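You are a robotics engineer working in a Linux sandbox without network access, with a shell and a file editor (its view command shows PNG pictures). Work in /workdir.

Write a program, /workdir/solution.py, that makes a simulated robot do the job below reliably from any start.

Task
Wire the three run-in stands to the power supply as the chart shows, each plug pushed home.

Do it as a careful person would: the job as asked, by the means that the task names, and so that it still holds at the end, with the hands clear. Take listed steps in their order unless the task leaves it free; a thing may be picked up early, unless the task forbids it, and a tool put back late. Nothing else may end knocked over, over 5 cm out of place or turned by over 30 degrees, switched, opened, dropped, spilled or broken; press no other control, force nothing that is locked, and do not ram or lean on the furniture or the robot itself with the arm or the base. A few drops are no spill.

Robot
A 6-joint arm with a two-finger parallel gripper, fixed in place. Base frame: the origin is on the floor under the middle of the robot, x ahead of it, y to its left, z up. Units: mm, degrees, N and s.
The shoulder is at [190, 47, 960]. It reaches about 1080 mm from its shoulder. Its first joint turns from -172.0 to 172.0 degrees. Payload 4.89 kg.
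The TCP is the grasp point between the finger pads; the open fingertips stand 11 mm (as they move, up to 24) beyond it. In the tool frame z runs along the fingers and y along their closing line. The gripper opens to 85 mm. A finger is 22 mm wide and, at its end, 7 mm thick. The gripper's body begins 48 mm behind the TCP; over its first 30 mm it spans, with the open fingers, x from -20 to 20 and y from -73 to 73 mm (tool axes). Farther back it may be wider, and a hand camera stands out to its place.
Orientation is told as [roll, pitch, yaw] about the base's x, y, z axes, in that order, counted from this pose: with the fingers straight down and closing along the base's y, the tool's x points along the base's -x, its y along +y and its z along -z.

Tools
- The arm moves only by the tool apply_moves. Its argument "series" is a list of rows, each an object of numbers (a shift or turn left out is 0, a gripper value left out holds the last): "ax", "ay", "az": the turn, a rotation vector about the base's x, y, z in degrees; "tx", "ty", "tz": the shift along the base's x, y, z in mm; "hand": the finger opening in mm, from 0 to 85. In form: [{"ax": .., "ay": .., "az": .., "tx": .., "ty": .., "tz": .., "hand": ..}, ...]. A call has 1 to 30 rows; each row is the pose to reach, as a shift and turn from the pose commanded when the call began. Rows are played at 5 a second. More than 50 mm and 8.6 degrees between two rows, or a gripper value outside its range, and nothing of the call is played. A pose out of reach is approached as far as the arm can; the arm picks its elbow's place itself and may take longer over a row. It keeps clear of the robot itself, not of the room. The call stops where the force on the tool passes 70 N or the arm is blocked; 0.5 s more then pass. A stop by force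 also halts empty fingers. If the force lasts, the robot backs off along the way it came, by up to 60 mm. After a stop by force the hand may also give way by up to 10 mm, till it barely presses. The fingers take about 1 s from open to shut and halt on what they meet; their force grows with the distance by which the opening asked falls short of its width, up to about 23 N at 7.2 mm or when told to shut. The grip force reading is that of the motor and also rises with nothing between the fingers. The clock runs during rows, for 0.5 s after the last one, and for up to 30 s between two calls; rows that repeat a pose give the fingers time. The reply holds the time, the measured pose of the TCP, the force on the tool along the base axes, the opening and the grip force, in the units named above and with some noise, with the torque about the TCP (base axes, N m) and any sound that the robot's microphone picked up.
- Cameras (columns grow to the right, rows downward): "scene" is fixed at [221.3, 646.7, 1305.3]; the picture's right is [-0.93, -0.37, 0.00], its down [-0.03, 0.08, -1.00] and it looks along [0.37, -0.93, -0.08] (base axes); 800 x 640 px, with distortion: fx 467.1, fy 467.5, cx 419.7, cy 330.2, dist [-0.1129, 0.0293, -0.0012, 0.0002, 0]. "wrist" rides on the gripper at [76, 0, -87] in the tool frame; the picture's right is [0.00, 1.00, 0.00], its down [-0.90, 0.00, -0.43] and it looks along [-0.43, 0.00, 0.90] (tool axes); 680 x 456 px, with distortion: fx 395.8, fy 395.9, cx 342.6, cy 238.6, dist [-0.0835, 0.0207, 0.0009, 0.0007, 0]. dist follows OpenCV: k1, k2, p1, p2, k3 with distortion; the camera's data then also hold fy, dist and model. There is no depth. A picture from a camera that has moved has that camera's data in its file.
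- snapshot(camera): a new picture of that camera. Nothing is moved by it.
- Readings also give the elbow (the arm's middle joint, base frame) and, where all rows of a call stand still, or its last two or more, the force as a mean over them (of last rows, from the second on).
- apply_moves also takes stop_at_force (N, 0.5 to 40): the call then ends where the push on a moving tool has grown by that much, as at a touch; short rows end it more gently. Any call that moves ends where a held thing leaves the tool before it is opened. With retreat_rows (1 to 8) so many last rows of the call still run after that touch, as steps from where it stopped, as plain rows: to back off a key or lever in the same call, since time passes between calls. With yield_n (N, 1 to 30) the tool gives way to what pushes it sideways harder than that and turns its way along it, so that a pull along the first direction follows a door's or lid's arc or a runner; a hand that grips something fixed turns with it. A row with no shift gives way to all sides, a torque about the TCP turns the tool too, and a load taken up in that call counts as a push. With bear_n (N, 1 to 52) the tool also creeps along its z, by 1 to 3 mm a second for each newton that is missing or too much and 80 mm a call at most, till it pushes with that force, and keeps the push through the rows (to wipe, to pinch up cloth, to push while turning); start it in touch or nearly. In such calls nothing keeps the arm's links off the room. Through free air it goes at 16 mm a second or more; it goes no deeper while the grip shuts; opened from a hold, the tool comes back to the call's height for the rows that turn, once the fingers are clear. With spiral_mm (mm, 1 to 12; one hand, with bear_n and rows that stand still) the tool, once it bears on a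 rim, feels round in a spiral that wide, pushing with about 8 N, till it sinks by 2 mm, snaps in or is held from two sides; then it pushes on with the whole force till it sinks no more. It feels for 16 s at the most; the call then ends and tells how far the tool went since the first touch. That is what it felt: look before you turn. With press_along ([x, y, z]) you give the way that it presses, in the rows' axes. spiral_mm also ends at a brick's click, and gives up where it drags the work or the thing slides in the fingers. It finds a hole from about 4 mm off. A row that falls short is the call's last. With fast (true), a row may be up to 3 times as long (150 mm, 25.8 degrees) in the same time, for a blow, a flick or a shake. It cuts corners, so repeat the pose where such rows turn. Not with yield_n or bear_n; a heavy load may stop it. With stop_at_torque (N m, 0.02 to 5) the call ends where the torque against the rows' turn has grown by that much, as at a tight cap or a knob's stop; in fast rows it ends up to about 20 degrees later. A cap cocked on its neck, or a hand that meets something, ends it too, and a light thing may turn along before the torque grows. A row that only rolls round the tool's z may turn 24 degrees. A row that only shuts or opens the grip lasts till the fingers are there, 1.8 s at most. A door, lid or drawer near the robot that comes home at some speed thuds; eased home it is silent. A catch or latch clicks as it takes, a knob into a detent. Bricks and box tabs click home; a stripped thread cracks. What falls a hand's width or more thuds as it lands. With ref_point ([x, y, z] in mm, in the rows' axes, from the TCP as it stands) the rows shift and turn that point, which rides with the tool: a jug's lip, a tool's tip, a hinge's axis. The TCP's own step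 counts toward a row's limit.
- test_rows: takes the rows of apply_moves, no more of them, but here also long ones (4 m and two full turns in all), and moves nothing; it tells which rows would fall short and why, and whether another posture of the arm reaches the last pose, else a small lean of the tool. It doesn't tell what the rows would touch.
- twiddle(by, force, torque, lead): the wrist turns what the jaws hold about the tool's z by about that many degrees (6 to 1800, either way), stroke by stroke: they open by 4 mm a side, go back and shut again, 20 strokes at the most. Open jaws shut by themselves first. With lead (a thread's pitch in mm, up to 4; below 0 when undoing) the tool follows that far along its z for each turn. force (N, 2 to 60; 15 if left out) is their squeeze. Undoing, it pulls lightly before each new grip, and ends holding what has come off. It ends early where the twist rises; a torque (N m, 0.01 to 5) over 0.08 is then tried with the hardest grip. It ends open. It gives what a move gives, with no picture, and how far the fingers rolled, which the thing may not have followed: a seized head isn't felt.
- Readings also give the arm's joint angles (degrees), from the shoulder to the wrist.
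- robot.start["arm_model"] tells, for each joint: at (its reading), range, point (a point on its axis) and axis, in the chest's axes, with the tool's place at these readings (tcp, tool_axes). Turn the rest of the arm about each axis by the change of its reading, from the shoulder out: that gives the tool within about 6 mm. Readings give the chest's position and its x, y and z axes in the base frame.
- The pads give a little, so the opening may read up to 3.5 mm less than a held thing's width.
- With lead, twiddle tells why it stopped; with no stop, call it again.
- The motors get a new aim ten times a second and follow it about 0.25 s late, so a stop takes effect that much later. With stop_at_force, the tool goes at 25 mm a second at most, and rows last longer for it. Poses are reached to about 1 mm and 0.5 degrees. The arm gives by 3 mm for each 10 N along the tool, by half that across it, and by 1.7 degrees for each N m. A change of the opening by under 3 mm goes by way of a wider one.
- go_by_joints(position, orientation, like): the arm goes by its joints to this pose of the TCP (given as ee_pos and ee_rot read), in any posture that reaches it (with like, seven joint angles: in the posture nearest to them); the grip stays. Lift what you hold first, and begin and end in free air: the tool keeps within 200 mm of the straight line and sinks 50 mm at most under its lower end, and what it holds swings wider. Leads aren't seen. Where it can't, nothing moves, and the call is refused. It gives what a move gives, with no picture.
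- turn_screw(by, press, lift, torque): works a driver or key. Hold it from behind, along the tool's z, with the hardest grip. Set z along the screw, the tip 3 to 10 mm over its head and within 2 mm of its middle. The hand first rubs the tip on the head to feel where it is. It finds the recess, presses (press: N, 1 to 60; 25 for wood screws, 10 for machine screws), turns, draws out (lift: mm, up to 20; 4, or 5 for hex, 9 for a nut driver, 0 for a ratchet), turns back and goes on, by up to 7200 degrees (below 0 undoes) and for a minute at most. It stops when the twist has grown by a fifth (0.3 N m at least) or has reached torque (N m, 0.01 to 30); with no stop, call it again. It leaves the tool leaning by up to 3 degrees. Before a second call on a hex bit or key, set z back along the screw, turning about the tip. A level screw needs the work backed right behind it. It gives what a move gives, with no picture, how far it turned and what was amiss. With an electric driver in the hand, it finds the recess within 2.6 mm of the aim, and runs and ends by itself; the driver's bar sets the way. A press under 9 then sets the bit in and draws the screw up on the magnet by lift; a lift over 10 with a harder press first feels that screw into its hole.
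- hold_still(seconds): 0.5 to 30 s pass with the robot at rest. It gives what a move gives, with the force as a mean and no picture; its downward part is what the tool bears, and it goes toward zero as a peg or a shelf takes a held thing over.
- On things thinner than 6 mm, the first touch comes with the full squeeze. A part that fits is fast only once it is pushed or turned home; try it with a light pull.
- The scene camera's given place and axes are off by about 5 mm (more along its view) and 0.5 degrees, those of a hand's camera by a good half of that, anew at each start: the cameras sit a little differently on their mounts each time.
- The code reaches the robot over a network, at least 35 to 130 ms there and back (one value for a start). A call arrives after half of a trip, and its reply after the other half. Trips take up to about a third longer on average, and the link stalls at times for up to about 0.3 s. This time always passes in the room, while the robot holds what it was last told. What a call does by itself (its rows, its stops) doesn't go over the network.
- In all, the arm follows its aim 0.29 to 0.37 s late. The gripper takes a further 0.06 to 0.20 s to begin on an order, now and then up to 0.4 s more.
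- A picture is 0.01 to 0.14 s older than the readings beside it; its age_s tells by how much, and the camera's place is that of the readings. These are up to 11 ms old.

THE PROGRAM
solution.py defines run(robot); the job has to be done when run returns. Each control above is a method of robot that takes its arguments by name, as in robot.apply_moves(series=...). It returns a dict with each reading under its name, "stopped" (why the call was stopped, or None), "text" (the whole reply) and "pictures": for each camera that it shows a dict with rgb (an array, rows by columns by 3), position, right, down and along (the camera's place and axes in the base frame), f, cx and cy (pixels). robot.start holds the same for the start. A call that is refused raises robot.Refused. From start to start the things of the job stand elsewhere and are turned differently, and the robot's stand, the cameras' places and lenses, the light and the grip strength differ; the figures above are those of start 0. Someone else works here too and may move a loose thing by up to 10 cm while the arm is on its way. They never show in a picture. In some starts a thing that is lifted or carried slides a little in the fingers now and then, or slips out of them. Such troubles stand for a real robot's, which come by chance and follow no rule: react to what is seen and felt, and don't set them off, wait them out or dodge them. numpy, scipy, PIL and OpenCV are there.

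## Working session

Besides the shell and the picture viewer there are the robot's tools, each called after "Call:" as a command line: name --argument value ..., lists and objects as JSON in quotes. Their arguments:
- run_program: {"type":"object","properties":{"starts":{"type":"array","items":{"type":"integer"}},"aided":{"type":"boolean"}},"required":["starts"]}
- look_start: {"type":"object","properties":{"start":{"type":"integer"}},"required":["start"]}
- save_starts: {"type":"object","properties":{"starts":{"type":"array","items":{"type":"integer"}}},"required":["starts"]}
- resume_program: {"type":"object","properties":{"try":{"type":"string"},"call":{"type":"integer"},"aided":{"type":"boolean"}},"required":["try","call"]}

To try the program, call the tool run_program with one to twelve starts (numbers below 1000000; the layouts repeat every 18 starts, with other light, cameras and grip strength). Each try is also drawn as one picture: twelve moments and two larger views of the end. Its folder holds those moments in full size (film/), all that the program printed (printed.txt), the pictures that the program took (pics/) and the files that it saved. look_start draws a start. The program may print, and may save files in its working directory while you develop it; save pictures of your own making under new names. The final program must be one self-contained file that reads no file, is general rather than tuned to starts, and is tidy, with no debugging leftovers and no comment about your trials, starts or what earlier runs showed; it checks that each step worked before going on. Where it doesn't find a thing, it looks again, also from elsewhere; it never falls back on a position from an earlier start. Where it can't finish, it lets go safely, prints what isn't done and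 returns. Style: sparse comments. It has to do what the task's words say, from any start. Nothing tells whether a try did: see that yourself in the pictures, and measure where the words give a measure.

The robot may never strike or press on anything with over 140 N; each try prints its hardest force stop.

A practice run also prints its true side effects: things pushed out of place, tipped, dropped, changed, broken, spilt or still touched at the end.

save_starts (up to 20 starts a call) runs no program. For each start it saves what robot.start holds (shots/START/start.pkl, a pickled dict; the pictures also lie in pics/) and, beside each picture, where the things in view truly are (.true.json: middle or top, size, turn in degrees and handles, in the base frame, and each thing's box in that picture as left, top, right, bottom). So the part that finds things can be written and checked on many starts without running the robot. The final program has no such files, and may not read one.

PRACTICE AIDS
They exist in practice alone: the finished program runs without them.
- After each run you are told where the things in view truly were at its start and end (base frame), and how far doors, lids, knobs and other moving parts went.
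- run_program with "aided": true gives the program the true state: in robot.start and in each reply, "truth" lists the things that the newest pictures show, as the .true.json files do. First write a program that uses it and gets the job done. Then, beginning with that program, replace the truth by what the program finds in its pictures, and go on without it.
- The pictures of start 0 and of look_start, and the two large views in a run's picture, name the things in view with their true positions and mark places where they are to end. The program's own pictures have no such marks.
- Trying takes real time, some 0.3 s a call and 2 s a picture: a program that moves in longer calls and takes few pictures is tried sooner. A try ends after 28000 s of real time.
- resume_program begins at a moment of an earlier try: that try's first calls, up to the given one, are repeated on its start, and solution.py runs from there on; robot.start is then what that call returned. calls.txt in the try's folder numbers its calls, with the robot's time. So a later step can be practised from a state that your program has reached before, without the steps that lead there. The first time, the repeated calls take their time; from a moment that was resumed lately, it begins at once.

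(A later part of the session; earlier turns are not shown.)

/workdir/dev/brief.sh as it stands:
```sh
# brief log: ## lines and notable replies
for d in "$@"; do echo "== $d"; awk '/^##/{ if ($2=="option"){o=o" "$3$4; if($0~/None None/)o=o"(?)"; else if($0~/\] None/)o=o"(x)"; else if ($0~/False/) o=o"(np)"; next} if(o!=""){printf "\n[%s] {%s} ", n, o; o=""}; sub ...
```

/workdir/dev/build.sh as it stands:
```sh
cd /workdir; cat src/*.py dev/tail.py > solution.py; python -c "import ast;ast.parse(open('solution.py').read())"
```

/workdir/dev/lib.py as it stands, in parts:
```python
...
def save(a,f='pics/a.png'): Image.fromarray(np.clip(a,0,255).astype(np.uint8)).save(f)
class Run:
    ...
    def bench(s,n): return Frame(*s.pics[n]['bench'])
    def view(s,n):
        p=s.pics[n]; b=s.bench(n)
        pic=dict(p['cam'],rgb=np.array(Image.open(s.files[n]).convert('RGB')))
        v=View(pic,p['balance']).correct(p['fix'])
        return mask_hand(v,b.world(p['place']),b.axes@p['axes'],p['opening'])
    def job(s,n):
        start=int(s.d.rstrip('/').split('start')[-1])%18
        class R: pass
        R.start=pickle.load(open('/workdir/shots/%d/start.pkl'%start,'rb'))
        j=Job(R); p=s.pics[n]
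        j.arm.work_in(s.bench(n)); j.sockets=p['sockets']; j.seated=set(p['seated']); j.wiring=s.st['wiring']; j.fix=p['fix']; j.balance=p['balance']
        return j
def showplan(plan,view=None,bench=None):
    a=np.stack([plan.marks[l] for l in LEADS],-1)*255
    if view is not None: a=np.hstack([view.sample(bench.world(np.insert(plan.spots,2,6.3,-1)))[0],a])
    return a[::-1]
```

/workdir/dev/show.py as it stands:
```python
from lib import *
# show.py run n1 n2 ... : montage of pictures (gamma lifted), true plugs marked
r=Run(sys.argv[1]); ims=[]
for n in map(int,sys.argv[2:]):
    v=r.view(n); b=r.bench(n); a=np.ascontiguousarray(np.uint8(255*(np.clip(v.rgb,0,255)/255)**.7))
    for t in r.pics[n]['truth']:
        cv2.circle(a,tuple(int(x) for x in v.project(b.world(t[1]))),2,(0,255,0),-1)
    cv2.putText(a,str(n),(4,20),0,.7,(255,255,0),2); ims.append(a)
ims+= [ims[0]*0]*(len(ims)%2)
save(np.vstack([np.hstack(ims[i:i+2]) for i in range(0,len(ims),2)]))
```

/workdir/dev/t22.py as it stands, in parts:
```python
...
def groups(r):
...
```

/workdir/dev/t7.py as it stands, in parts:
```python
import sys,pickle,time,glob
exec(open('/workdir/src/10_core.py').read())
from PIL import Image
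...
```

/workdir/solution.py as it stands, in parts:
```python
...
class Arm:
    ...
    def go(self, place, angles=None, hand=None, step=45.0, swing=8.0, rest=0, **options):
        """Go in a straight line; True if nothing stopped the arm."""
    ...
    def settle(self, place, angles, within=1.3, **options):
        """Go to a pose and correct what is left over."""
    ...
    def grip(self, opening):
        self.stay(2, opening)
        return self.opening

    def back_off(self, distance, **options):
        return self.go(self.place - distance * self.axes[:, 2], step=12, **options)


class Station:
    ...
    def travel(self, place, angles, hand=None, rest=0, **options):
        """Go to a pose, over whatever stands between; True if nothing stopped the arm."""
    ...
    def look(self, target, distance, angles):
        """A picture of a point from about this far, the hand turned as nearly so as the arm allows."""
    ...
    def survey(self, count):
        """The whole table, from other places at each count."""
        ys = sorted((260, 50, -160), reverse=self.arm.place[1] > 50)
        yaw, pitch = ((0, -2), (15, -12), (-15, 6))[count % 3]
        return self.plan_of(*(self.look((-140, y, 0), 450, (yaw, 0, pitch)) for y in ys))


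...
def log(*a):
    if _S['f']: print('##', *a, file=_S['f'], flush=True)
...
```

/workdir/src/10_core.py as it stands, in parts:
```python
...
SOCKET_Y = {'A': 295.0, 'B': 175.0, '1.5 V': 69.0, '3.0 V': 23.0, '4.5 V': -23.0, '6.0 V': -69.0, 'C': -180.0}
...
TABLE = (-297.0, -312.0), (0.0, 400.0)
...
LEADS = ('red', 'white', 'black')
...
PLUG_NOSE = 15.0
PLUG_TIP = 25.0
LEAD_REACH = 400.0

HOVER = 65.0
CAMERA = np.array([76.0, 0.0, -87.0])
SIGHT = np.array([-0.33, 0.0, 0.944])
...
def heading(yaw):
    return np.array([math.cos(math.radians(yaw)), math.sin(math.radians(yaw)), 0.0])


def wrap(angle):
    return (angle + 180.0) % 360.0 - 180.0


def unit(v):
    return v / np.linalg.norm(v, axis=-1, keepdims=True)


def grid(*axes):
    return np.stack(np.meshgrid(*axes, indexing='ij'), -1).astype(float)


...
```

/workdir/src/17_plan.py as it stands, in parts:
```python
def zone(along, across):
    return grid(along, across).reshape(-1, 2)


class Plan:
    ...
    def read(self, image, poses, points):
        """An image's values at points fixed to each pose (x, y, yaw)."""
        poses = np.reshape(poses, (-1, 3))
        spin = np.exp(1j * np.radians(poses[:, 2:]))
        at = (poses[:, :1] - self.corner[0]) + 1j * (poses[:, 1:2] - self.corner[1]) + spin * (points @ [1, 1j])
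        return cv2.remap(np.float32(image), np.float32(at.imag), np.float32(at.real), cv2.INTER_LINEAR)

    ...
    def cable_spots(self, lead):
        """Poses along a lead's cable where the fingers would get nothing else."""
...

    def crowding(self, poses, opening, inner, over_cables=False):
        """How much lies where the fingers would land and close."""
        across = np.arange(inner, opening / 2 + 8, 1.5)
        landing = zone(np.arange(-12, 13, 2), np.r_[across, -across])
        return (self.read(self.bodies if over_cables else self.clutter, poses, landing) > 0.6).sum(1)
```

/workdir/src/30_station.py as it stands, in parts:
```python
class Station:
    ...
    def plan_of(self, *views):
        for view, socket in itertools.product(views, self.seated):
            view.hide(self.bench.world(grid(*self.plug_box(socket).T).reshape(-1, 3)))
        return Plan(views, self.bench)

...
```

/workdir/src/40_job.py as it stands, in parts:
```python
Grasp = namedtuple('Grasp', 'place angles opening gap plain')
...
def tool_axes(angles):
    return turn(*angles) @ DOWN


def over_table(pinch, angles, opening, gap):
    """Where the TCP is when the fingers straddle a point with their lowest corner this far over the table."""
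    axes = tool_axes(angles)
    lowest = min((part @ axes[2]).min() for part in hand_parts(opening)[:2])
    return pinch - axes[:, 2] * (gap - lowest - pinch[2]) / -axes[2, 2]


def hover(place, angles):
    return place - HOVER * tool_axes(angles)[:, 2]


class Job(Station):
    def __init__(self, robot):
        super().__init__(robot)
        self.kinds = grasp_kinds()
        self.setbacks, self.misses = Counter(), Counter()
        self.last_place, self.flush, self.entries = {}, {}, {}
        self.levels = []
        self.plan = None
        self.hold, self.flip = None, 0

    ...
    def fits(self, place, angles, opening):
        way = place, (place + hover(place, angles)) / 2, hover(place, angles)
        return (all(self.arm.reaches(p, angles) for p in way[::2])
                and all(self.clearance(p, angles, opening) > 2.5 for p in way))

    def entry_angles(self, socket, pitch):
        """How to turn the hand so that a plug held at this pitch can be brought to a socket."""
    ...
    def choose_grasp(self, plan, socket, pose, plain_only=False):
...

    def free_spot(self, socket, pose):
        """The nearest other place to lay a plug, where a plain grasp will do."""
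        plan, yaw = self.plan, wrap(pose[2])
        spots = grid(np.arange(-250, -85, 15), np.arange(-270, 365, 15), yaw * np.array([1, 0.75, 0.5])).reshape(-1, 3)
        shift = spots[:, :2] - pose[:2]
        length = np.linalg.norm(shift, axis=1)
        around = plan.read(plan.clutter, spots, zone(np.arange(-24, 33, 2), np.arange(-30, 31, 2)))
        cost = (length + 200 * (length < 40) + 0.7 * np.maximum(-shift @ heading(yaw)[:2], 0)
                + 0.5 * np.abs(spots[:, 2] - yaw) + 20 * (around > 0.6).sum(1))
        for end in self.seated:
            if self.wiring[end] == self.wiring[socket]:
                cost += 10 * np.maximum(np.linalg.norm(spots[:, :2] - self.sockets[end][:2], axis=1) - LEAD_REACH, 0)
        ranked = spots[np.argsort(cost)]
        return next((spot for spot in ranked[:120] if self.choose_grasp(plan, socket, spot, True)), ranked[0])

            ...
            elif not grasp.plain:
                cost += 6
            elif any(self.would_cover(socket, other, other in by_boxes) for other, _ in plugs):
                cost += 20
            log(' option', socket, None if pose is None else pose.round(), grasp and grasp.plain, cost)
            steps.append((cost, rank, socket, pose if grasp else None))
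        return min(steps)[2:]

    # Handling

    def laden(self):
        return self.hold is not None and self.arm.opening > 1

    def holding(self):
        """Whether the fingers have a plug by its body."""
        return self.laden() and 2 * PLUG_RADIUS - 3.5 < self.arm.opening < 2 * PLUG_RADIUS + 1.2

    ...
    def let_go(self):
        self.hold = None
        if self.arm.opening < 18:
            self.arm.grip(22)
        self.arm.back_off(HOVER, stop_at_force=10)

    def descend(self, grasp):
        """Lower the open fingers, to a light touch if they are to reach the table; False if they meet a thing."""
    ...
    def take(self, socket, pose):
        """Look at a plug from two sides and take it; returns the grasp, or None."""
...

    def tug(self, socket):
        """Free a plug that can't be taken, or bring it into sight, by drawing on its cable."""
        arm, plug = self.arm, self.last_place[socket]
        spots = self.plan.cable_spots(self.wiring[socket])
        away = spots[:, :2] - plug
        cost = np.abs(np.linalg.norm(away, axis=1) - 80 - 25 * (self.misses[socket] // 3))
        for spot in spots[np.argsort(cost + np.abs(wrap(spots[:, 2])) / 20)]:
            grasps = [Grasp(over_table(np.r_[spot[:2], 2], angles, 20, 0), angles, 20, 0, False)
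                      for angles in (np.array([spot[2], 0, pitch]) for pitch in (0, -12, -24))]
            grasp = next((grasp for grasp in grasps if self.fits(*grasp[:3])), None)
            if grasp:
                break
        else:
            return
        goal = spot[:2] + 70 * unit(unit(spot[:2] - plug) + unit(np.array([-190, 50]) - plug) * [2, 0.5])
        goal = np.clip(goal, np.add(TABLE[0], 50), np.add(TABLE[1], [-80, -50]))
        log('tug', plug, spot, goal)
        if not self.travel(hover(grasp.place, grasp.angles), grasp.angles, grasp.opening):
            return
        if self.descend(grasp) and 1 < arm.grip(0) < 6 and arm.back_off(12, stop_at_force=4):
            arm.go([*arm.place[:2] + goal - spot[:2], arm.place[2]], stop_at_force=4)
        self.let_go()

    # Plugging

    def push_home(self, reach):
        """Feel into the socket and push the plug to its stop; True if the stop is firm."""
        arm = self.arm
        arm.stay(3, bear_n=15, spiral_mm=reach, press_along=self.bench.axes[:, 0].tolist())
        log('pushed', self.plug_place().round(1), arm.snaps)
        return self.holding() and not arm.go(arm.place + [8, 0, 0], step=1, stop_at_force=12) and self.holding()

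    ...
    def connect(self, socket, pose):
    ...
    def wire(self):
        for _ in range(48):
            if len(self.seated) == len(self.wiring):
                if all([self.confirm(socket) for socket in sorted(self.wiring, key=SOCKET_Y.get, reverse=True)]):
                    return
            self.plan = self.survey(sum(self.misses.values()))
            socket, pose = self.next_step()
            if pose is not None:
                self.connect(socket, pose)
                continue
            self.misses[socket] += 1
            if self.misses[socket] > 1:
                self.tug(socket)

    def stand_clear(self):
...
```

```bash
cd /workdir && grep -n "def would_cover" -A6 src/40_job.py | head -8; sed -n '/def connect/,/def wire/p' src/40_job.py
```

```text
126:    def would_cover(self, socket, other, by_boxes):
127-        """Whether a lead plugged into a socket would come to lie over another's loose plug."""
128-        lead = self.wiring[socket]
129-        arches = any(self.wiring[end] == lead for end in self.seated) and self.wiring[other] != lead
130-        return other != socket and (by_boxes or arches) and abs(self.last_place[other][1] - SOCKET_Y[socket]) < 75
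131-
132-    def next_step(self):
    def connect(self, socket, pose):
        arm = self.arm
        grasp = self.take(socket, pose)
        if grasp is None:
            self.misses[socket] += 1
            return
        log('grasp', socket, pose.round(), grasp.angles.round(), grasp.opening, grasp.gap, grasp.plain)
        lifted = arm.back_off(55 if grasp.plain else 20, stop_at_force=5) and self.holding()
        pushed = lifted and grasp.plain and self.plug_in(socket, grasp.angles[2])
        self.setbacks[socket] += 1
        if self.laden() and not pushed:
            self.lay_down(socket)
        else:
            self.last_place[socket] = self.plug_place()[:2]
            self.let_go()
        if np.linalg.norm(self.last_place[socket] - self.sockets[socket][:2]) < PLUG_TIP + 15:
            self.confirm(socket, pushed)

    def wire(self):
```

```bash
cd /workdir && grep -n "^## lay\|MESSED" runs/013_start37/log.txt; PYTHONPATH=$PYTHONPATH:dev python - <<'E'
from lib import *
r=Run('runs/013_start37')
print([n for n in r.pics if 95<n<160])
E
sed -n '/^115 /,/^136 /p' runs/013_start37/log.txt | grep -v snaps | cut -c1-150
```

```text
39:## lay [-134.35  356.45  107.93]
64:## lay [ -64.69 -151.86 -113.42]
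90:## lay [-100.69  -79.67  -32.59]
150:## lay [-275.    -92.78   24.63]
156:## MESSED 4
[101, 103, 105, 107, 109, 116, 118, 120, 122, 124, 137, 139, 141, 143, 145, 154]
115 203.7 apply18  p[-224.7  259.4  335.3] a[-0.1  0.  -2.1] F[-0.5  0.1  0.2] w85.3 
117 206.1 apply8  p[-223.2   50.8  336.1] a[-0.1  0.  -2.1] F[ 0.1 -0.5  0.2] w85.3 
119 208.5 apply8  p[-224.  -160.1  335. ] a[-0.1 -0.1 -1.7] F[ 0.1 -0.5  0.4] w85.3 
121 211.3 apply8  p[-148.   -83.1  161.4] a[ -0.9   0.  -12.1] F[ 0.3 -0.1 -0.4] w85.3 
123 213.3 apply5  p[-111.7  -85.    89.1] a[-0.4  0.  -6.1] F[ 0.2 -0.7 -0.2] w25.6 
## hover [-100.5  -84.     0. ] [-99.5 -84.    0. ] 0.99 -0.23
125 214.8 apply3  p[-111.5  -83.7   89. ] a[ 0.1  0.  -6.1] F[-0.2  0.2  0.2] w25.6 
126 217.8 apply6 stop_a=6 p[-106.8  -83.7   40.9] a[ 0.1  0.  -6.1] F[ 0.2  0.  -0.1] w25.6 
127 219.6 apply5 stop_a=3 p[-104.6  -84.6   31.2] a[ 0.1  0.  -6.1] F[-1.2 -0.   0.6] w25.6 
128 221.5 apply8 stop_a=2.5 p[-104.2  -83.7   25. ] a[-0.3  0.1 -5.6] F[0.2 0.1 0.5] w25.6 stopped in row 7: TOUCH
## touch 0.2
129 223.0 apply2  p[-104.3  -83.8   25.3] a[-0.3  0.  -5.6] F[-0.  -0.6  0.7] w12.4 
## grip 12.4 [-3.  -0.  19.4]
130 224.5 apply2 stop_a=5 p[-106.7  -83.8   44.7] a[-0.3  0.1 -5.6] F[0.4 0.6 0.6] w12.4 
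## lay [-275.    -92.78   24.63]
131 232.1 apply4 stop_a=5 p[-278.1  -95.1   46.4] a[24.7 -0.1 -5.8] F[ 1.1 -0.1  0.8] w12.4 
132 233.4 apply1 stop_a=4 p[-279.3  -95.    32.7] a[24.7 -0.1 -5.8] F[-0.3 -1.4  0. ] w12.4 
133 235.2 apply5 stop_a=2.5 p[-279.3  -95.    25.3] a[24.7 -0.1 -5.8] F[-0.1 -0.   0.4] w12.4 stopped in row 5: TOUCH
134 236.7 apply2  p[-279.3  -95.    25.3] a[24.7 -0.1 -5.8] F[ 0.  -0.   0.2] w21.8 
135 240.0 apply6 stop_a=10 p[-284.8  -97.    89.3] a[24.7 -0.1 -5.8] F[0.2 0.3 0. ] w21.8 
## MESSED 4
136 242.5 apply9  p[-224.  -160.   334.7] a[-0.2 -0.1 -2.1] F[-0.3  0.3  0.2] w84.8 
```

```bash
cd /workdir && PYTHONPATH=$PYTHONPATH:dev python dev/show.py runs/013_start37 118 139 && python -c "
from PIL import Image
i=Image.open('pics/a.png'); i.resize((i.width*3//4,i.height*3//4)).save('pics/a.png')"
```

```text
(no output)
```

View /workdir/pics/a.png

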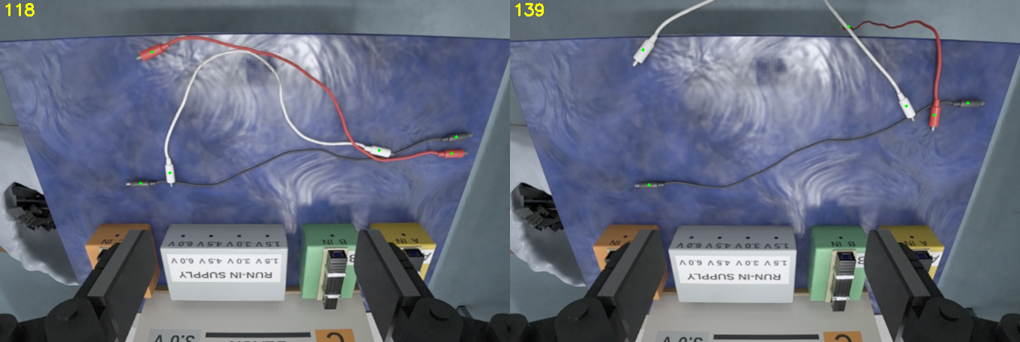

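```bash
cd /workdir && python - <<'E'
s=open('src/17_plan.py').read()
s=s.replace('''    def crowding(''','''    def overhang(self, lead):
        """Where a lead runs off the table, or None."""
        rim = np.minimum(self.spots[..., 0] - TABLE[0][0], np.abs(self.spots[..., 1:] - np.array(TABLE)[:, 1]).min(-1))
        own = cv2.dilate(np.float32(self.marks[lead]), np.ones((3, 3)))
        reach = np.min([cv2.dilate(own * (abs(rim - depth) < 1), np.ones((31, 31))) for depth in (7, 12, 17, 22)], 0)
        reach = reach * own * (abs(rim - 7) < 1)
        return self.spots[np.unravel_index(reach.argmax(), reach.shape)] if reach.max() > OVER else None

    def crowding(''')
open('src/17_plan.py','w').write(s)
E
cat > dev/t25.py <<'E'
from lib import *
import lib
from t22 import groups
import multiprocessing as mp
def level(plan,lead):
    for t in (.9,.7,.5,.35,.2,.1):
        lib.OVER=t; p=plan.overhang(lead)
        if p is not None: return t,p
    return 0,None
def work(d):
    r=Run(d); out=[]
    for kind,g in groups(r):
        if kind!='survey' or (d.endswith('37') and g[0]>150): continue
        j=r.job(g[-1]); plan=j.plan_of(*[r.view(n) for n in g])
        out+=[(d[5:],g[-1],lead,*level(plan,lead)) for lead in LEADS]
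    return out
if __name__=='__main__':
    R=sum(mp.Pool(2).map(work,sys.argv[1:]),[]); print(len(R),Counter((x[2],x[3]) for x in R))
    for x in R:
        if x[3]>=.2: print(*x)
E
PYTHONPATH=$PYTHONPATH:dev python dev/t25.py runs/012_* runs/011_* runs/013_start37 | head -40
```

```text
345 Counter({('black', 0): 111, ('red', 0): 108, ('white', 0): 98, ('white', 0.1): 15, ('red', 0.9): 4, ('black', 0.9): 3, ('red', 0.35): 3, ('white', 0.2): 1, ('white', 0.7): 1, ('black', 0.2): 1})
012_start23 52 black 0.9 [ -90. -305.]
012_start23 78 black 0.9 [ -90. -305.]
012_start23 105 black 0.9 [ -90. -305.]
012_start29 108 red 0.35 [-290.   16.]
012_start29 134 red 0.35 [-290.   15.]
012_start29 161 red 0.35 [-290.   10.]
011_start17 165 white 0.2 [-290.  158.]
013_start37 90 red 0.9 [-290.  -61.]
013_start37 105 red 0.9 [-290.  -62.]
013_start37 120 red 0.9 [-290.  -62.]
013_start37 141 red 0.9 [-290.  278.]
013_start37 141 white 0.7 [-290.  172.]
013_start37 141 black 0.2 [-290.  170.]
```

```bash
cd /workdir && PYTHONPATH=$PYTHONPATH:dev python - <<'E'
from lib import *
out=[]
for d,g in (('012_start23',(48,50,52)),('012_start29',(104,106,108))):
    r=Run('runs/'+d); j=r.job(g[-1]); V=[r.view(n) for n in g]; plan=j.plan_of(*V)
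    k=2 if '23' in d else 1
    out.append(showplan(plan,V[k],r.bench(g[k])))
save(np.vstack(out))
E
```

```text
(no output)
```

View /workdir/pics/a.png

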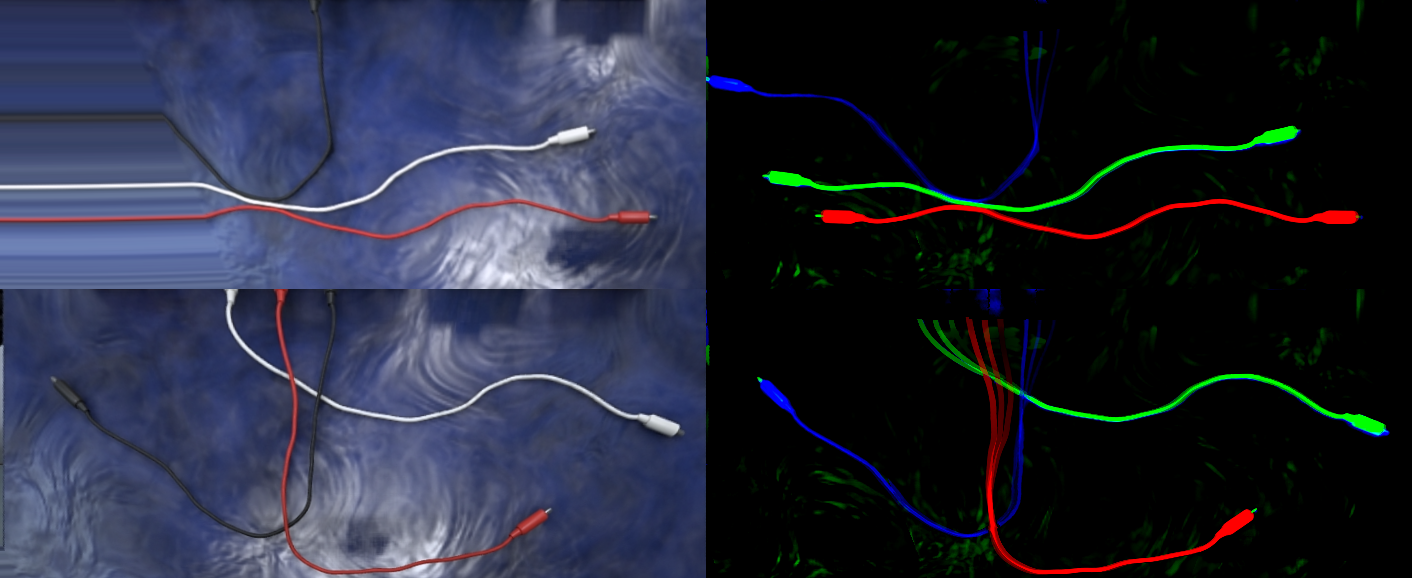

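```bash
cd /workdir && python - <<'E'
s=open('src/17_plan.py').read()
s=s.replace("reach.max() > OVER","reach.max() > 0.5")
open('src/17_plan.py','w').write(s)
s=open('src/10_core.py').read()
s=s.replace("LEAD_REACH = 400.0\n","LEAD_REACH = 400.0\nLEAD_LOOP = 190.0\n")
open('src/10_core.py','w').write(s)
s=open('src/40_job.py').read()
old=s[s.index("    def free_spot("):s.index("    # Handling")]
new='''    def seated_end(self, socket):
        """The socket in which the other end of this socket's lead sits, if it does."""
        return next((end for end in self.seated if end != socket and self.wiring[end] == self.wiring[socket]), None)

    def free_spot(self, socket, pose):
        """The nearest other place to lay a plug, where a plain grasp will do and its cable stays on the table."""
        plan, yaw, end = self.plan, wrap(pose[2]), self.seated_end(socket)
        spots = grid(np.arange(-250, -85, 15), np.arange(-255, 350, 15), yaw * np.array([1, 0.75, 0.5])).reshape(-1, 3)
        shift = spots[:, :2] - pose[:2]
        length = np.linalg.norm(shift, axis=1)
        around = plan.read(plan.clutter, spots, zone(np.arange(-24, 33, 2), np.arange(-30, 31, 2)))
        loop = spots[:, 0] - LEAD_LOOP * np.cos(np.radians(spots[:, 2]))
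        cost = (length + 200 * (length < 40) + 0.7 * np.maximum(-shift @ heading(yaw)[:2], 0)
                + 0.5 * np.abs(spots[:, 2] - yaw) + 20 * (around > 0.6).sum(1) + 6 * np.maximum(TABLE[0][0] - loop, 0))
        if end:
            cost += 10 * np.maximum(np.linalg.norm(spots[:, :2] - self.sockets[end][:2], axis=1) - LEAD_REACH, 0)
        ranked = spots[np.argsort(cost)]
        return next((spot for spot in ranked[:120] if self.choose_grasp(plan, socket, spot, True)), ranked[0])

    def loose_plugs(self):
        """The open sockets, from the middle outward and right ends first, each with its plug's pose or None."""
        found = []
        for lead in LEADS:
            ends = sorted((socket for socket in self.wiring if self.wiring[socket] == lead), key=SOCKET_Y.get)
            open_ends = [socket for socket in ends if socket not in self.seated]
            poses = [pose for score, pose in self.plan.plugs(lead)[:len(open_ends)] if score > 0.42]
            poses.sort(key=lambda pose: pose[1])
            if len(poses) < len(open_ends):
                poses = [None] + poses if poses and poses[0][1] > 50 else poses + [None, None]
            for socket, pose in zip(open_ends, poses):
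                left = socket == ends[1]
                found.append(((left, SOCKET_Y[socket] * (1 if left else -1)), socket, pose))
                if pose is not None:
                    self.last_place[socket] = pose[:2]
                self.last_place.setdefault(socket, np.array([-150.0, TABLE[left][1]]))
        return [plug[1:] for plug in sorted(found, key=lambda plug: plug[0])]

    def would_cover(self, socket, other):
        """Whether a lead plugged into a socket would come to lie over the loose plug meant for another."""
        x, y = self.last_place[other]
        arches = self.seated_end(socket) and self.wiring[other] != self.wiring[socket]
        return other != socket and (arches or x > BY_BOXES) and abs(y - SOCKET_Y[socket]) < 75

    def next_step(self):
        """The socket to work for now, and its plug's pose if that can be taken."""
        plugs, steps = self.loose_plugs(), []
        for rank, (socket, pose) in enumerate(plugs):
            lead = self.wiring[socket]
            stuck = pose is None or self.misses[socket] % 3 == 2
            grasp = None if stuck else self.choose_grasp(self.plan, socket, pose)
            cost = rank + 2 * self.setbacks[socket] + 3 * self.misses[socket]
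            if pose is None:
                cost += 20
            elif grasp is None or not grasp.plain:
                cost += (10 if grasp is None else 6) - 14 * (pose[0] > BY_BOXES)
            elif not self.seated_end(socket) and self.plan.overhang(lead) is not None:
                cost -= 30
            else:
                # A left end that goes in first shoves the right one toward the table's edge.
                cost += 10 * any(self.wiring[other] == lead for other, _ in plugs[:rank])
                cost += 20 * any(self.would_cover(socket, other) for other, _ in plugs)
            log(' option', socket, None if pose is None else pose.round(), grasp and grasp.plain, cost)
            steps.append((cost, rank, socket, pose if grasp else None))
        return min(steps)[2:]

'''
s=s.replace(old,new)
old=s[s.index("    def tug("):s.index("    # Plugging")]
new='''    def tug(self, socket, unseen):
        """Draw on a cable, to free a plug that can't be taken or to bring one back into sight."""
        arm, lead = self.arm, self.wiring[socket]
        edge = self.plan.overhang(lead) if unseen else None
        plug, lift, length = (self.last_place[socket], 12, 70) if edge is None else (edge, 70, 260)
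        inward = unit(unit(np.array([-190, 50]) - plug) * [2, 0.5])
        view = self.look([*plug + 50 * inward, 0], 330, (0, 0, -2))
        spots = self.plan_of(view).cable_spots(lead)
        away = np.linalg.norm(spots[:, :2] - plug, axis=1)
        cost = np.abs(away - 70 - 25 * (self.misses[socket] // 3)) + np.abs(wrap(spots[:, 2])) / 20
        grasps = (Grasp(over_table(np.r_[x, y, 2], (yaw, 0, pitch), 20, 0), np.array([yaw, 0, pitch]), 20, 0, False)
                  for x, y, yaw in spots[np.argsort(cost)[:150]] for pitch in (0, -12, -24))
        grasp = next((grasp for grasp in grasps if self.fits(*grasp[:3])), None)
        if not (grasp and self.travel(hover(grasp.place, grasp.angles), grasp.angles, grasp.opening)):
            return
        goal = grasp.place[:2] + length * unit(unit(grasp.place[:2] - plug) + inward)
        goal = np.clip(goal, np.add(TABLE[0], 50), np.add(TABLE[1], [-85, -50]))
        log('tug', plug, grasp.place, goal, edge is not None)
        if self.descend(grasp) and 1 < arm.grip(0) < 6 and arm.back_off(12, stop_at_force=4):
            for height in (lift, 12):
                arm.go([*goal, grasp.place[2] + height], stop_at_force=4)
                goal = arm.place[:2]
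        self.let_go()

'''
s=s.replace(old,new)
s=s.replace("""            if self.misses[socket] > 1:
                self.tug(socket)
""","""            if self.misses[socket] > 1:
                self.tug(socket, dict(self.loose_plugs())[socket] is None)
""")
open('src/40_job.py','w').write(s)
s=open('src/10_core.py').read()
s=s.replace("HOVER = 65.0\n","BY_BOXES = -75.0\nHOVER = 65.0\n")
open('src/10_core.py','w').write(s)
E
cat > dev/fault.py <<'E'

_wire, _connect, _push = Job.wire, Job.connect, Job.push_home
def _over(self, socket, spot):
    self.plan = self.survey(0); p = dict(self.loose_plugs())[socket]
    g = self.take(socket, p); arm = self.arm
    arm.back_off(30); arm.go([spot[0], spot[1], arm.place[2]], [spot[2], 0, -6], stop_at_force=5)
    arm.go(arm.place - [0, 0, 45], stop_at_force=3); self.let_go(); self.robot.hold_still(seconds=5); log('FAULT over', socket)
def _seat(self, socket):
    for _ in range(3):
        if socket in self.seated: break
        self.plan = self.survey(0); self.connect(socket, dict(self.loose_plugs())[socket])
def _pull(self, socket, by):
    arm = self.arm; self.seated.discard(socket); angles = self.entry_angles(socket, -6)
    home = self.sockets[socket] - [PLUG_NOSE, 0, 0]; place = home - [3, 0, 0] - 12 * tool_axes(angles)[:, 2]
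    self.travel(hover(place, angles), angles, 22); arm.settle(place, angles, step=10, stop_at_force=4); arm.grip(0)
    arm.go(arm.place - [by, 0, 0], step=1, rest=3); self.let_go(); self.seated.add(socket); log('FAULT pull', socket, by)
def _faulty(self):
    if MODE(self) == 0:
        _seat(self, '4.5 V'); _seat(self, '3.0 V'); _over(self, 'C', (-140, -350, -90)); _over(self, 'A', (-345, 170, 150))
        _wire(self)
    else:
        _wire(self)
        for s, by in zip(('A', '4.5 V', 'B', 'C', '6.0 V'), (3.5, 5, 7, 9.5, 14)): _pull(self, s, by)
        _wire(self)
MODE = lambda self: int(round(self.bench.origin[0] / 50)) % 2
Job.wire = _faulty
E
sh dev/build.sh; cat dev/fault.py >> solution.py
```

```text
(no output)
```

Call:
run_program --starts '[41,48,46,57]' --aided true

```text
start 41: the program ran to its end; ended at 1174 s after 663 calls; force stops 0; side effects: none; picture: runs/014_start41/film.png
truly, at the start (base frame, mm): red lead middle [481.0, -371.0, 751.0]; red plug middle [477.0, -121.0, 754.0], turned 0.0 degrees; red plug middle [477.0, -621.0, 754.0], turned 180.0 degrees; white lead middle [540.0, -425.0, 751.0]; white plug middle [558.0, -176.0, 754.0], turned -5.0 degrees; white plug middle [515.0, -674.0, 754.0], turned 175.0 degrees; black lead middle [627.0, -421.0, 751.0]; black plug middle [651.0, -173.0, 754.0], turned -6.0 degrees; black plug middle [595.0, -669.0, 754.0], turned 173.0 degrees
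truly, at the end (base frame, mm): red lead middle [465.0, -451.0, 728.0]; red plug middle [376.0, -440.0, 568.0], turned 6.0 degrees; red plug middle [684.0, -468.0, 783.0], turned 131.0 degrees; white lead middle [562.0, -393.0, 762.0]; white plug middle [685.0, -270.0, 784.0], turned -87.0 degrees; white plug middle [684.0, -513.0, 783.0], turned 146.0 degrees; black lead middle [571.0, -518.0, 763.0]; black plug middle [684.0, -422.0, 783.0], turned 66.0 degrees; black plug middle [685.0, -625.0, 784.0], turned 90.0 degrees; run-in chart middle [888.0, -400.0, 902.0], turned -90.0 degrees
Not done: red lead in A
BAD [318.   2.   1.   2.   1.   2.] calls 662 setbacks {} misses {'C': 4, 'A': 41} cpu 37

start 48: the program ran to its end; ended at 624 s after 327 calls; force stops 0; side effects: none; picture: runs/014_start48/film.png
truly, at the start (base frame, mm): red lead middle [418.0, -403.0, 751.0]; red plug middle [395.0, -154.0, 754.0], turned 5.0 degrees; red plug middle [433.0, -652.0, 754.0], turned -176.0 degrees; white lead middle [503.0, -422.0, 751.0]; white plug middle [510.0, -174.0, 754.0], turned 0.0 degrees; white plug middle [499.0, -673.0, 754.0], turned -177.0 degrees; black lead middle [506.0, -449.0, 752.0]; black plug middle [455.0, -206.0, 754.0], turned -173.0 degrees; black plug middle [557.0, -693.0, 754.0], turned 12.0 degrees
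truly, at the end (base frame, mm): red lead middle [526.0, -309.0, 767.0]; red plug middle [634.0, -150.0, 784.0], turned -94.0 degrees; red plug middle [635.0, -468.0, 784.0], turned 52.0 degrees; white lead middle [512.0, -392.0, 765.0]; white plug middle [635.0, -270.0, 784.0], turned -106.0 degrees; white plug middle [635.0, -514.0, 785.0], turned -77.0 degrees; black lead middle [507.0, -522.0, 765.0]; black plug middle [635.0, -422.0, 784.0], turned -93.0 degrees; black plug middle [635.0, -625.0, 784.0], turned -80.0 degrees; run-in chart middle [838.0, -400.0, 902.0], turned -90.0 degrees
All plugs are home.
OK calls 326 setbacks {'6.0 V': 1, 'C': 1} misses {} cpu 9

start 46: the program ran to its end; ended at 1014 s after 536 calls; force stops 0; side effects: none; picture: runs/014_start46/film.png
truly, at the start (base frame, mm): red lead middle [367.0, -566.0, 751.0]; red plug middle [333.0, -319.0, 754.0], turned 7.0 degrees; red plug middle [393.0, -815.0, 754.0], turned -173.0 degrees; white lead middle [440.0, -531.0, 751.0]; white plug middle [425.0, -282.0, 754.0], turned 3.0 degrees; white plug middle [447.0, -781.0, 754.0], turned -178.0 degrees; black lead middle [552.0, -501.0, 751.0]; black plug middle [548.0, -251.0, 754.0], turned 0.0 degrees; black plug middle [548.0, -751.0, 754.0], turned 180.0 degrees
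truly, at the end (base frame, mm): red lead middle [499.0, -419.0, 775.0]; red plug middle [585.0, -250.0, 785.0], turned -91.0 degrees; red plug middle [584.0, -568.0, 784.0], turned -88.0 degrees; white lead middle [462.0, -488.0, 763.0]; white plug middle [584.0, -370.0, 783.0], turned -55.0 degrees; white plug middle [585.0, -614.0, 785.0], turned -71.0 degrees; black lead middle [473.0, -650.0, 764.0]; black plug middle [584.0, -522.0, 784.0], turned 91.0 degrees; black plug middle [585.0, -725.0, 785.0], turned 87.0 degrees; run-in chart middle [788.0, -500.0, 902.0], turned -90.0 degrees
All plugs are home.
OK calls 535 setbacks {'4.5 V': 1, 'A': 1} misses {'C': 3, 'A': 6, '4.5 V': 4} cpu 18

start 57: the program ran to its end; ended at 632 s after 337 calls; force stops 0; side effects: none; picture: runs/014_start57/film.png
truly, at the start (base frame, mm): red lead middle [405.0, -458.0, 751.0]; red plug middle [391.0, -209.0, 754.0], turned 3.0 degrees; red plug middle [412.0, -708.0, 754.0], turned -178.0 degrees; white lead middle [485.0, -426.0, 751.0]; white plug middle [505.0, -178.0, 754.0], turned -5.0 degrees; white plug middle [457.0, -675.0, 754.0], turned 174.0 degrees; black lead middle [545.0, -405.0, 751.0]; black plug middle [546.0, -156.0, 754.0], turned -1.0 degrees; black plug middle [537.0, -655.0, 754.0], turned 179.0 degrees
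truly, at the end (base frame, mm): red lead middle [526.0, -358.0, 768.0]; red plug middle [634.0, -200.0, 784.0], turned -97.0 degrees; red plug middle [635.0, -518.0, 784.0], turned -84.0 degrees; white lead middle [512.0, -442.0, 766.0]; white plug middle [635.0, -320.0, 784.0], turned -97.0 degrees; white plug middle [634.0, -564.0, 785.0], turned -80.0 degrees; black lead middle [507.0, -572.0, 765.0]; black plug middle [635.0, -472.0, 784.0], turned -93.0 degrees; black plug middle [635.0, -675.0, 785.0], turned -63.0 degrees; run-in chart middle [838.0, -450.0, 902.0], turned -90.0 degrees
All plugs are home.
OK calls 336 setbacks {'6.0 V': 1, 'C': 1} misses {} cpu 10
```

```bash
cd /workdir && for s in 41 46; do echo == $s; grep "^## \(tug\|FAULT\|grasp\|touch\)" runs/014_start$s/log.txt | sed -E 's/^## //; s/\[ +/[/g; s/ +/ /g; s/\.[0-9]* / /g; s/\.[0-9]*\]/]/g' | tr '\n' ';' | cut -c1-1500; echo; done; echo == 48; sed -n '/FAULT pull 6.0/,$p' runs/014_start48/log.txt | grep "^## \(seat\|grip\|pushed\|lay\|grasp\)" | sed -E 's/^## //; s/\[ +/[/g; s/ +/ /g' | tr '\n' ';' | cut -c1-1100
```

```text
== 41
touch 1.7;grasp 4 V [-222 -175 -88] [-90 0 -6] 25 0 True;touch -0.1;grasp 3 V [-50 274 82] [82 -8 -6] 25 0 True;touch 0.1;FAULT over C;touch -0.0;FAULT over A;touch -0.0;grasp 6 V [-186 -228 -70] [-70 0 -6] 25 0 True;touch -0.2;grasp B [-142 262 58] [58 0 -6] 25 0 True;tug [-85 -297] [-124 -239 24] [-170 -186] False;touch 0.0;tug [-222 337 ] [-115 -26 24] [-90 -91] False;touch 5.2;tug [-141 -305] [-128 -211 24] [-175 44] True;touch 0.1;tug [-222 337 ] [-121 -17 24] [-96 -82] False;touch 3.7;tug [-144 -305] [-131 -211 24] [-175 45] True;touch 0.0;touch 0.1;grasp C [-135 -208 -60] [-60 0 -6] 25 0 True;tug [-222 337 ] [-126 -15 24] [-102 -80] False;touch 4.1;tug [-222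 337 ] [-127 -14 24] [-103 -79] False;touch 3.3;tug [-290 8] [-153 0 24] [-85 6] True;touch 3.4;tug [-290 8] [-153 0 24] [-85 6] True;touch 3.0;tug [-222 337 ] [-127 -14 24] [-103 -79] False;touch 3.5;tug [-222 337 ] [-127 -14 24] [-103 -79] False;touch 3.4;tug [-222 337 ] [-127 -14 24] [-103 -79] False;touch 3.3;tug [-222 337 ] [-130 -14 24] [-106 -80 ] False;touch 3.5;tug [-290 8] [-110 -7 24] [-85 -4] True;touch 0.1;tug [-290 0] [-86 2 24] [-85 19] True;touch 8.3;

== 46
touch 1.5;grasp 4 V [-207 -270 -82] [-82 0 -6] 25 0 True;touch -0.3;grasp 3 V [-54 293 88] [88 -8 -6] 25 0 True;touch 0.0;FAULT over C;touch 0.1;FAULT over A;touch 0.5;grasp 6 V [-154 -235 -64] [-64 0 -6] 25 0 True;touch 0.1;grasp B [-173 262 62] [63 0 -6] 25 0 True;tug [-97 -305] [-108 -234 24] [-228 -3] True;touch 0.0;tug [-175 -119] [-210 -45 24] [-236 19] False;touch -0.1;touch -0.1;grasp C [-187 -86 -53] [-52 0 -6] 25 0 True;tug [-290 34] [-230 17 24] [-85 -13] True;touch 0.0;tug [-265 263 ] [-287 -4 24] [-247 -67] False;touch 0.1;tug [-290 -39] [-196 -50 24] [-85 -36] True;touch -0.1;touch -0.1;grasp A [-145 -110 -10] [-10 0 -6] 25 0 True;tug [-290 244] [-222 258 24] [-85 225] True;touch 0.2;tug [-290 275] [-198 252 24] [-85 155] True;touch 0.0;touch -0.0;grasp 4 V [-138 256 -25] [-26 0 -6] 25 0 True;tug [-290 24] [-214 1 24] [-85 -28] True;touch 0.0;tug [-290 2] [-178 -41 24] [-85 -73] True;touch 0.0;touch -0.0;grasp A [-250 -63 60] [59 0 -6] 25 0 True;

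== 48
seat A -0.75 0.77 0.5;seat B -5.5 1.0 -0.0;grip 11.9 [-3.1 0. 12.3];pushed [-14.6 174.6 36.4] 6;seat B -0.25 0.99 -0.0;seat 3.0 V -0.75 0.93 0.5;seat 4.5 V -3.25 0.86 0.25;grip 12.3 [-3.7 0. 12.5];pushed [-15.5 -23.8 36.6] 6;seat 4.5 V -0.75 0.89 0.25;seat 6.0 V -2.75 0.05 0.5;grip 0.0 [-3. 0. 12.4];seat C -2.75 0.07 0.75;grip 0.0 [-3. -0. 12.2];grip 12.5 [-1.9 0. 19.2];grasp 6.0 V [-29. -80. -6.] [-6. 0. -6.] 25 0 True;pushed [-14.6 -69.2 36.5] 7;seat 6.0 V -0.5 0.94 None;grip 12.6 [-2.1 0. 19.1];grasp C [-28. -203. -8.] [-8. 0. -6.] 25 0 True;pushed [-16.2 -180.4 36.8] 8;seat C -0.75 0.84 None;seat A -1.0 0.76 0.5;seat B -0.5 0.99 0.25;seat 3.0 V -0.5 0.92 0.5;seat 4.5 V -0.75 0.91 0.75;seat 6.0 V -0.5 0.94 0.5;seat C -0.75 0.85 0.75;
```

```bash
cd /workdir && n=$(grep -B3 "^## tug \[-290" runs/014_start41/log.txt | grep snaps | head -1 | cut -d' ' -f1); echo $n; PYTHONPATH=$PYTHONPATH:dev python - $n <<'E'
from lib import *
n=int(sys.argv[1]); r=Run('runs/014_start41'); j=r.job(n); v=r.view(n); plan=j.plan_of(v)
a=showplan(plan,v,r.bench(n)); S=plan.cable_spots('red'); print(len(S),S[:,0].min())
for x,y,_ in S: a[a.shape[0]-1-int(x-plan.corner[0]),a.shape[1]//2+int(y-plan.corner[1])]=(255,255,255)
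save(a)
E
```

```text
327
342 -272.0
```

View /workdir/pics/a.png

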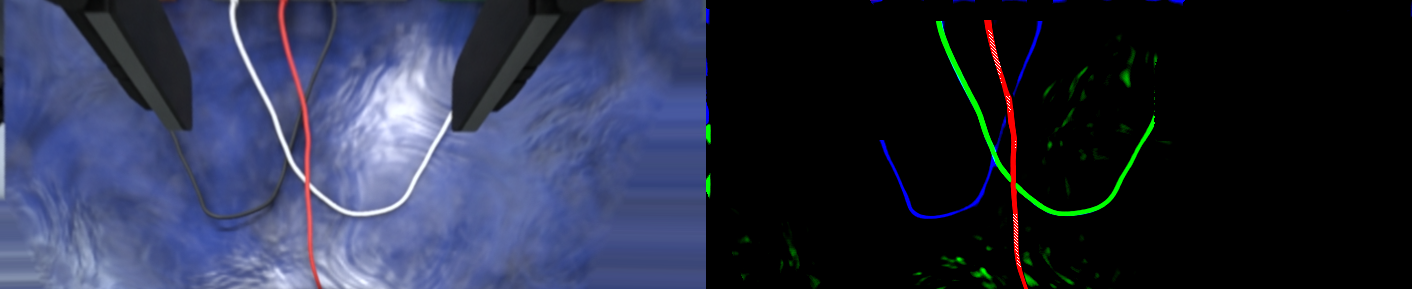

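```bash
cd /workdir && python - <<'E'
s=open('src/17_plan.py').read()
s=s.replace("reach.max() > 0.5","reach.max() > 0.28")
open('src/17_plan.py','w').write(s)
s=open('src/40_job.py').read()
s=s.replace("""        away = np.linalg.norm(spots[:, :2] - plug, axis=1)
        cost = np.abs(away - 70 - 25 * (self.misses[socket] // 3)) + np.abs(wrap(spots[:, 2])) / 20
""","""        cost = np.abs(np.linalg.norm(spots[:, :2] - plug, axis=1) - 65) + np.abs(wrap(spots[:, 2])) / 20
        for tried in self.tugged:
            cost += 40 * (np.linalg.norm(spots[:, :2] - tried, axis=1) < 20)
""")
s=s.replace("""        goal = grasp.place[:2] + length""","""        self.tugged.append(grasp.place[:2])
        goal = grasp.place[:2] + length""")
s=s.replace("""        self.levels = []
""","""        self.levels, self.tugged = [], []
""")
open('src/40_job.py','w').write(s)
E
sh dev/build.sh; cat dev/fault.py >> solution.py; grep -n "pop" runs/014_start46/log.txt | cut -c1-200
```

```text
390:312 597.5 apply11  p[-276.6 -198.9  316.9] a[ 15.2   0.  -11.7] F[-0.3 -0.1  0.8] w85.2 heard: pop, thud
512:410 777.2 apply10  p[-175.6  269.3  344. ] a[-15.3   0.1   6.1] F[-0.5  0.3  0.7] w85.3 heard: pop
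```

Call:
run_program --starts '[59,44]' --aided true

```text
start 59: the program ran to its end; ended at 702 s after 347 calls; force stops 0; side effects: none; picture: runs/015_start59/film.png
truly, at the start (base frame, mm): red lead middle [481.0, -371.0, 751.0]; red plug middle [477.0, -121.0, 754.0], turned 0.0 degrees; red plug middle [477.0, -621.0, 754.0], turned 180.0 degrees; white lead middle [540.0, -425.0, 751.0]; white plug middle [558.0, -176.0, 754.0], turned -5.0 degrees; white plug middle [515.0, -674.0, 754.0], turned 175.0 degrees; black lead middle [627.0, -421.0, 751.0]; black plug middle [651.0, -173.0, 754.0], turned -6.0 degrees; black plug middle [595.0, -669.0, 754.0], turned 173.0 degrees
truly, at the end (base frame, mm): red lead middle [613.0, -319.0, 783.0]; red plug middle [685.0, -150.0, 784.0], turned -91.0 degrees; red plug middle [684.0, -468.0, 784.0], turned -92.0 degrees; white lead middle [562.0, -393.0, 765.0]; white plug middle [684.0, -270.0, 785.0], turned -101.0 degrees; white plug middle [685.0, -514.0, 784.0], turned -70.0 degrees; black lead middle [559.0, -525.0, 766.0]; black plug middle [684.0, -422.0, 783.0], turned 71.0 degrees; black plug middle [685.0, -625.0, 785.0], turned -82.0 degrees; run-in chart middle [888.0, -400.0, 902.0], turned -90.0 degrees
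All plugs are home.
OK calls 346 setbacks {} misses {'C': 3, 'A': 4} cpu 14

start 44: the program ran to its end; ended at 703 s after 346 calls; force stops 0; side effects: none; picture: runs/015_start44/film.png
truly, at the start (base frame, mm): red lead middle [480.0, -515.0, 751.0]; red plug middle [446.0, -268.0, 754.0], turned 7.0 degrees; red plug middle [507.0, -764.0, 754.0], turned -174.0 degrees; white lead middle [508.0, -433.0, 751.0]; white plug middle [518.0, -184.0, 754.0], turned -3.0 degrees; white plug middle [489.0, -681.0, 754.0], turned -180.0 degrees; black lead middle [650.0, -420.0, 751.0]; black plug middle [659.0, -171.0, 754.0], turned -3.0 degrees; black plug middle [634.0, -669.0, 754.0], turned 177.0 degrees
truly, at the end (base frame, mm): red lead middle [588.0, -377.0, 774.0]; red plug middle [684.0, -200.0, 785.0], turned -89.0 degrees; red plug middle [684.0, -518.0, 784.0], turned -139.0 degrees; white lead middle [568.0, -420.0, 767.0]; white plug middle [684.0, -320.0, 784.0], turned -95.0 degrees; white plug middle [684.0, -564.0, 783.0], turned 95.0 degrees; black lead middle [561.0, -553.0, 762.0]; black plug middle [685.0, -472.0, 784.0], turned 90.0 degrees; black plug middle [684.0, -675.0, 784.0], turned 63.0 degrees; run-in chart middle [888.0, -450.0, 902.0], turned -90.0 degrees
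All plugs are home.
OK calls 345 setbacks {} misses {'A': 6} cpu 14
```

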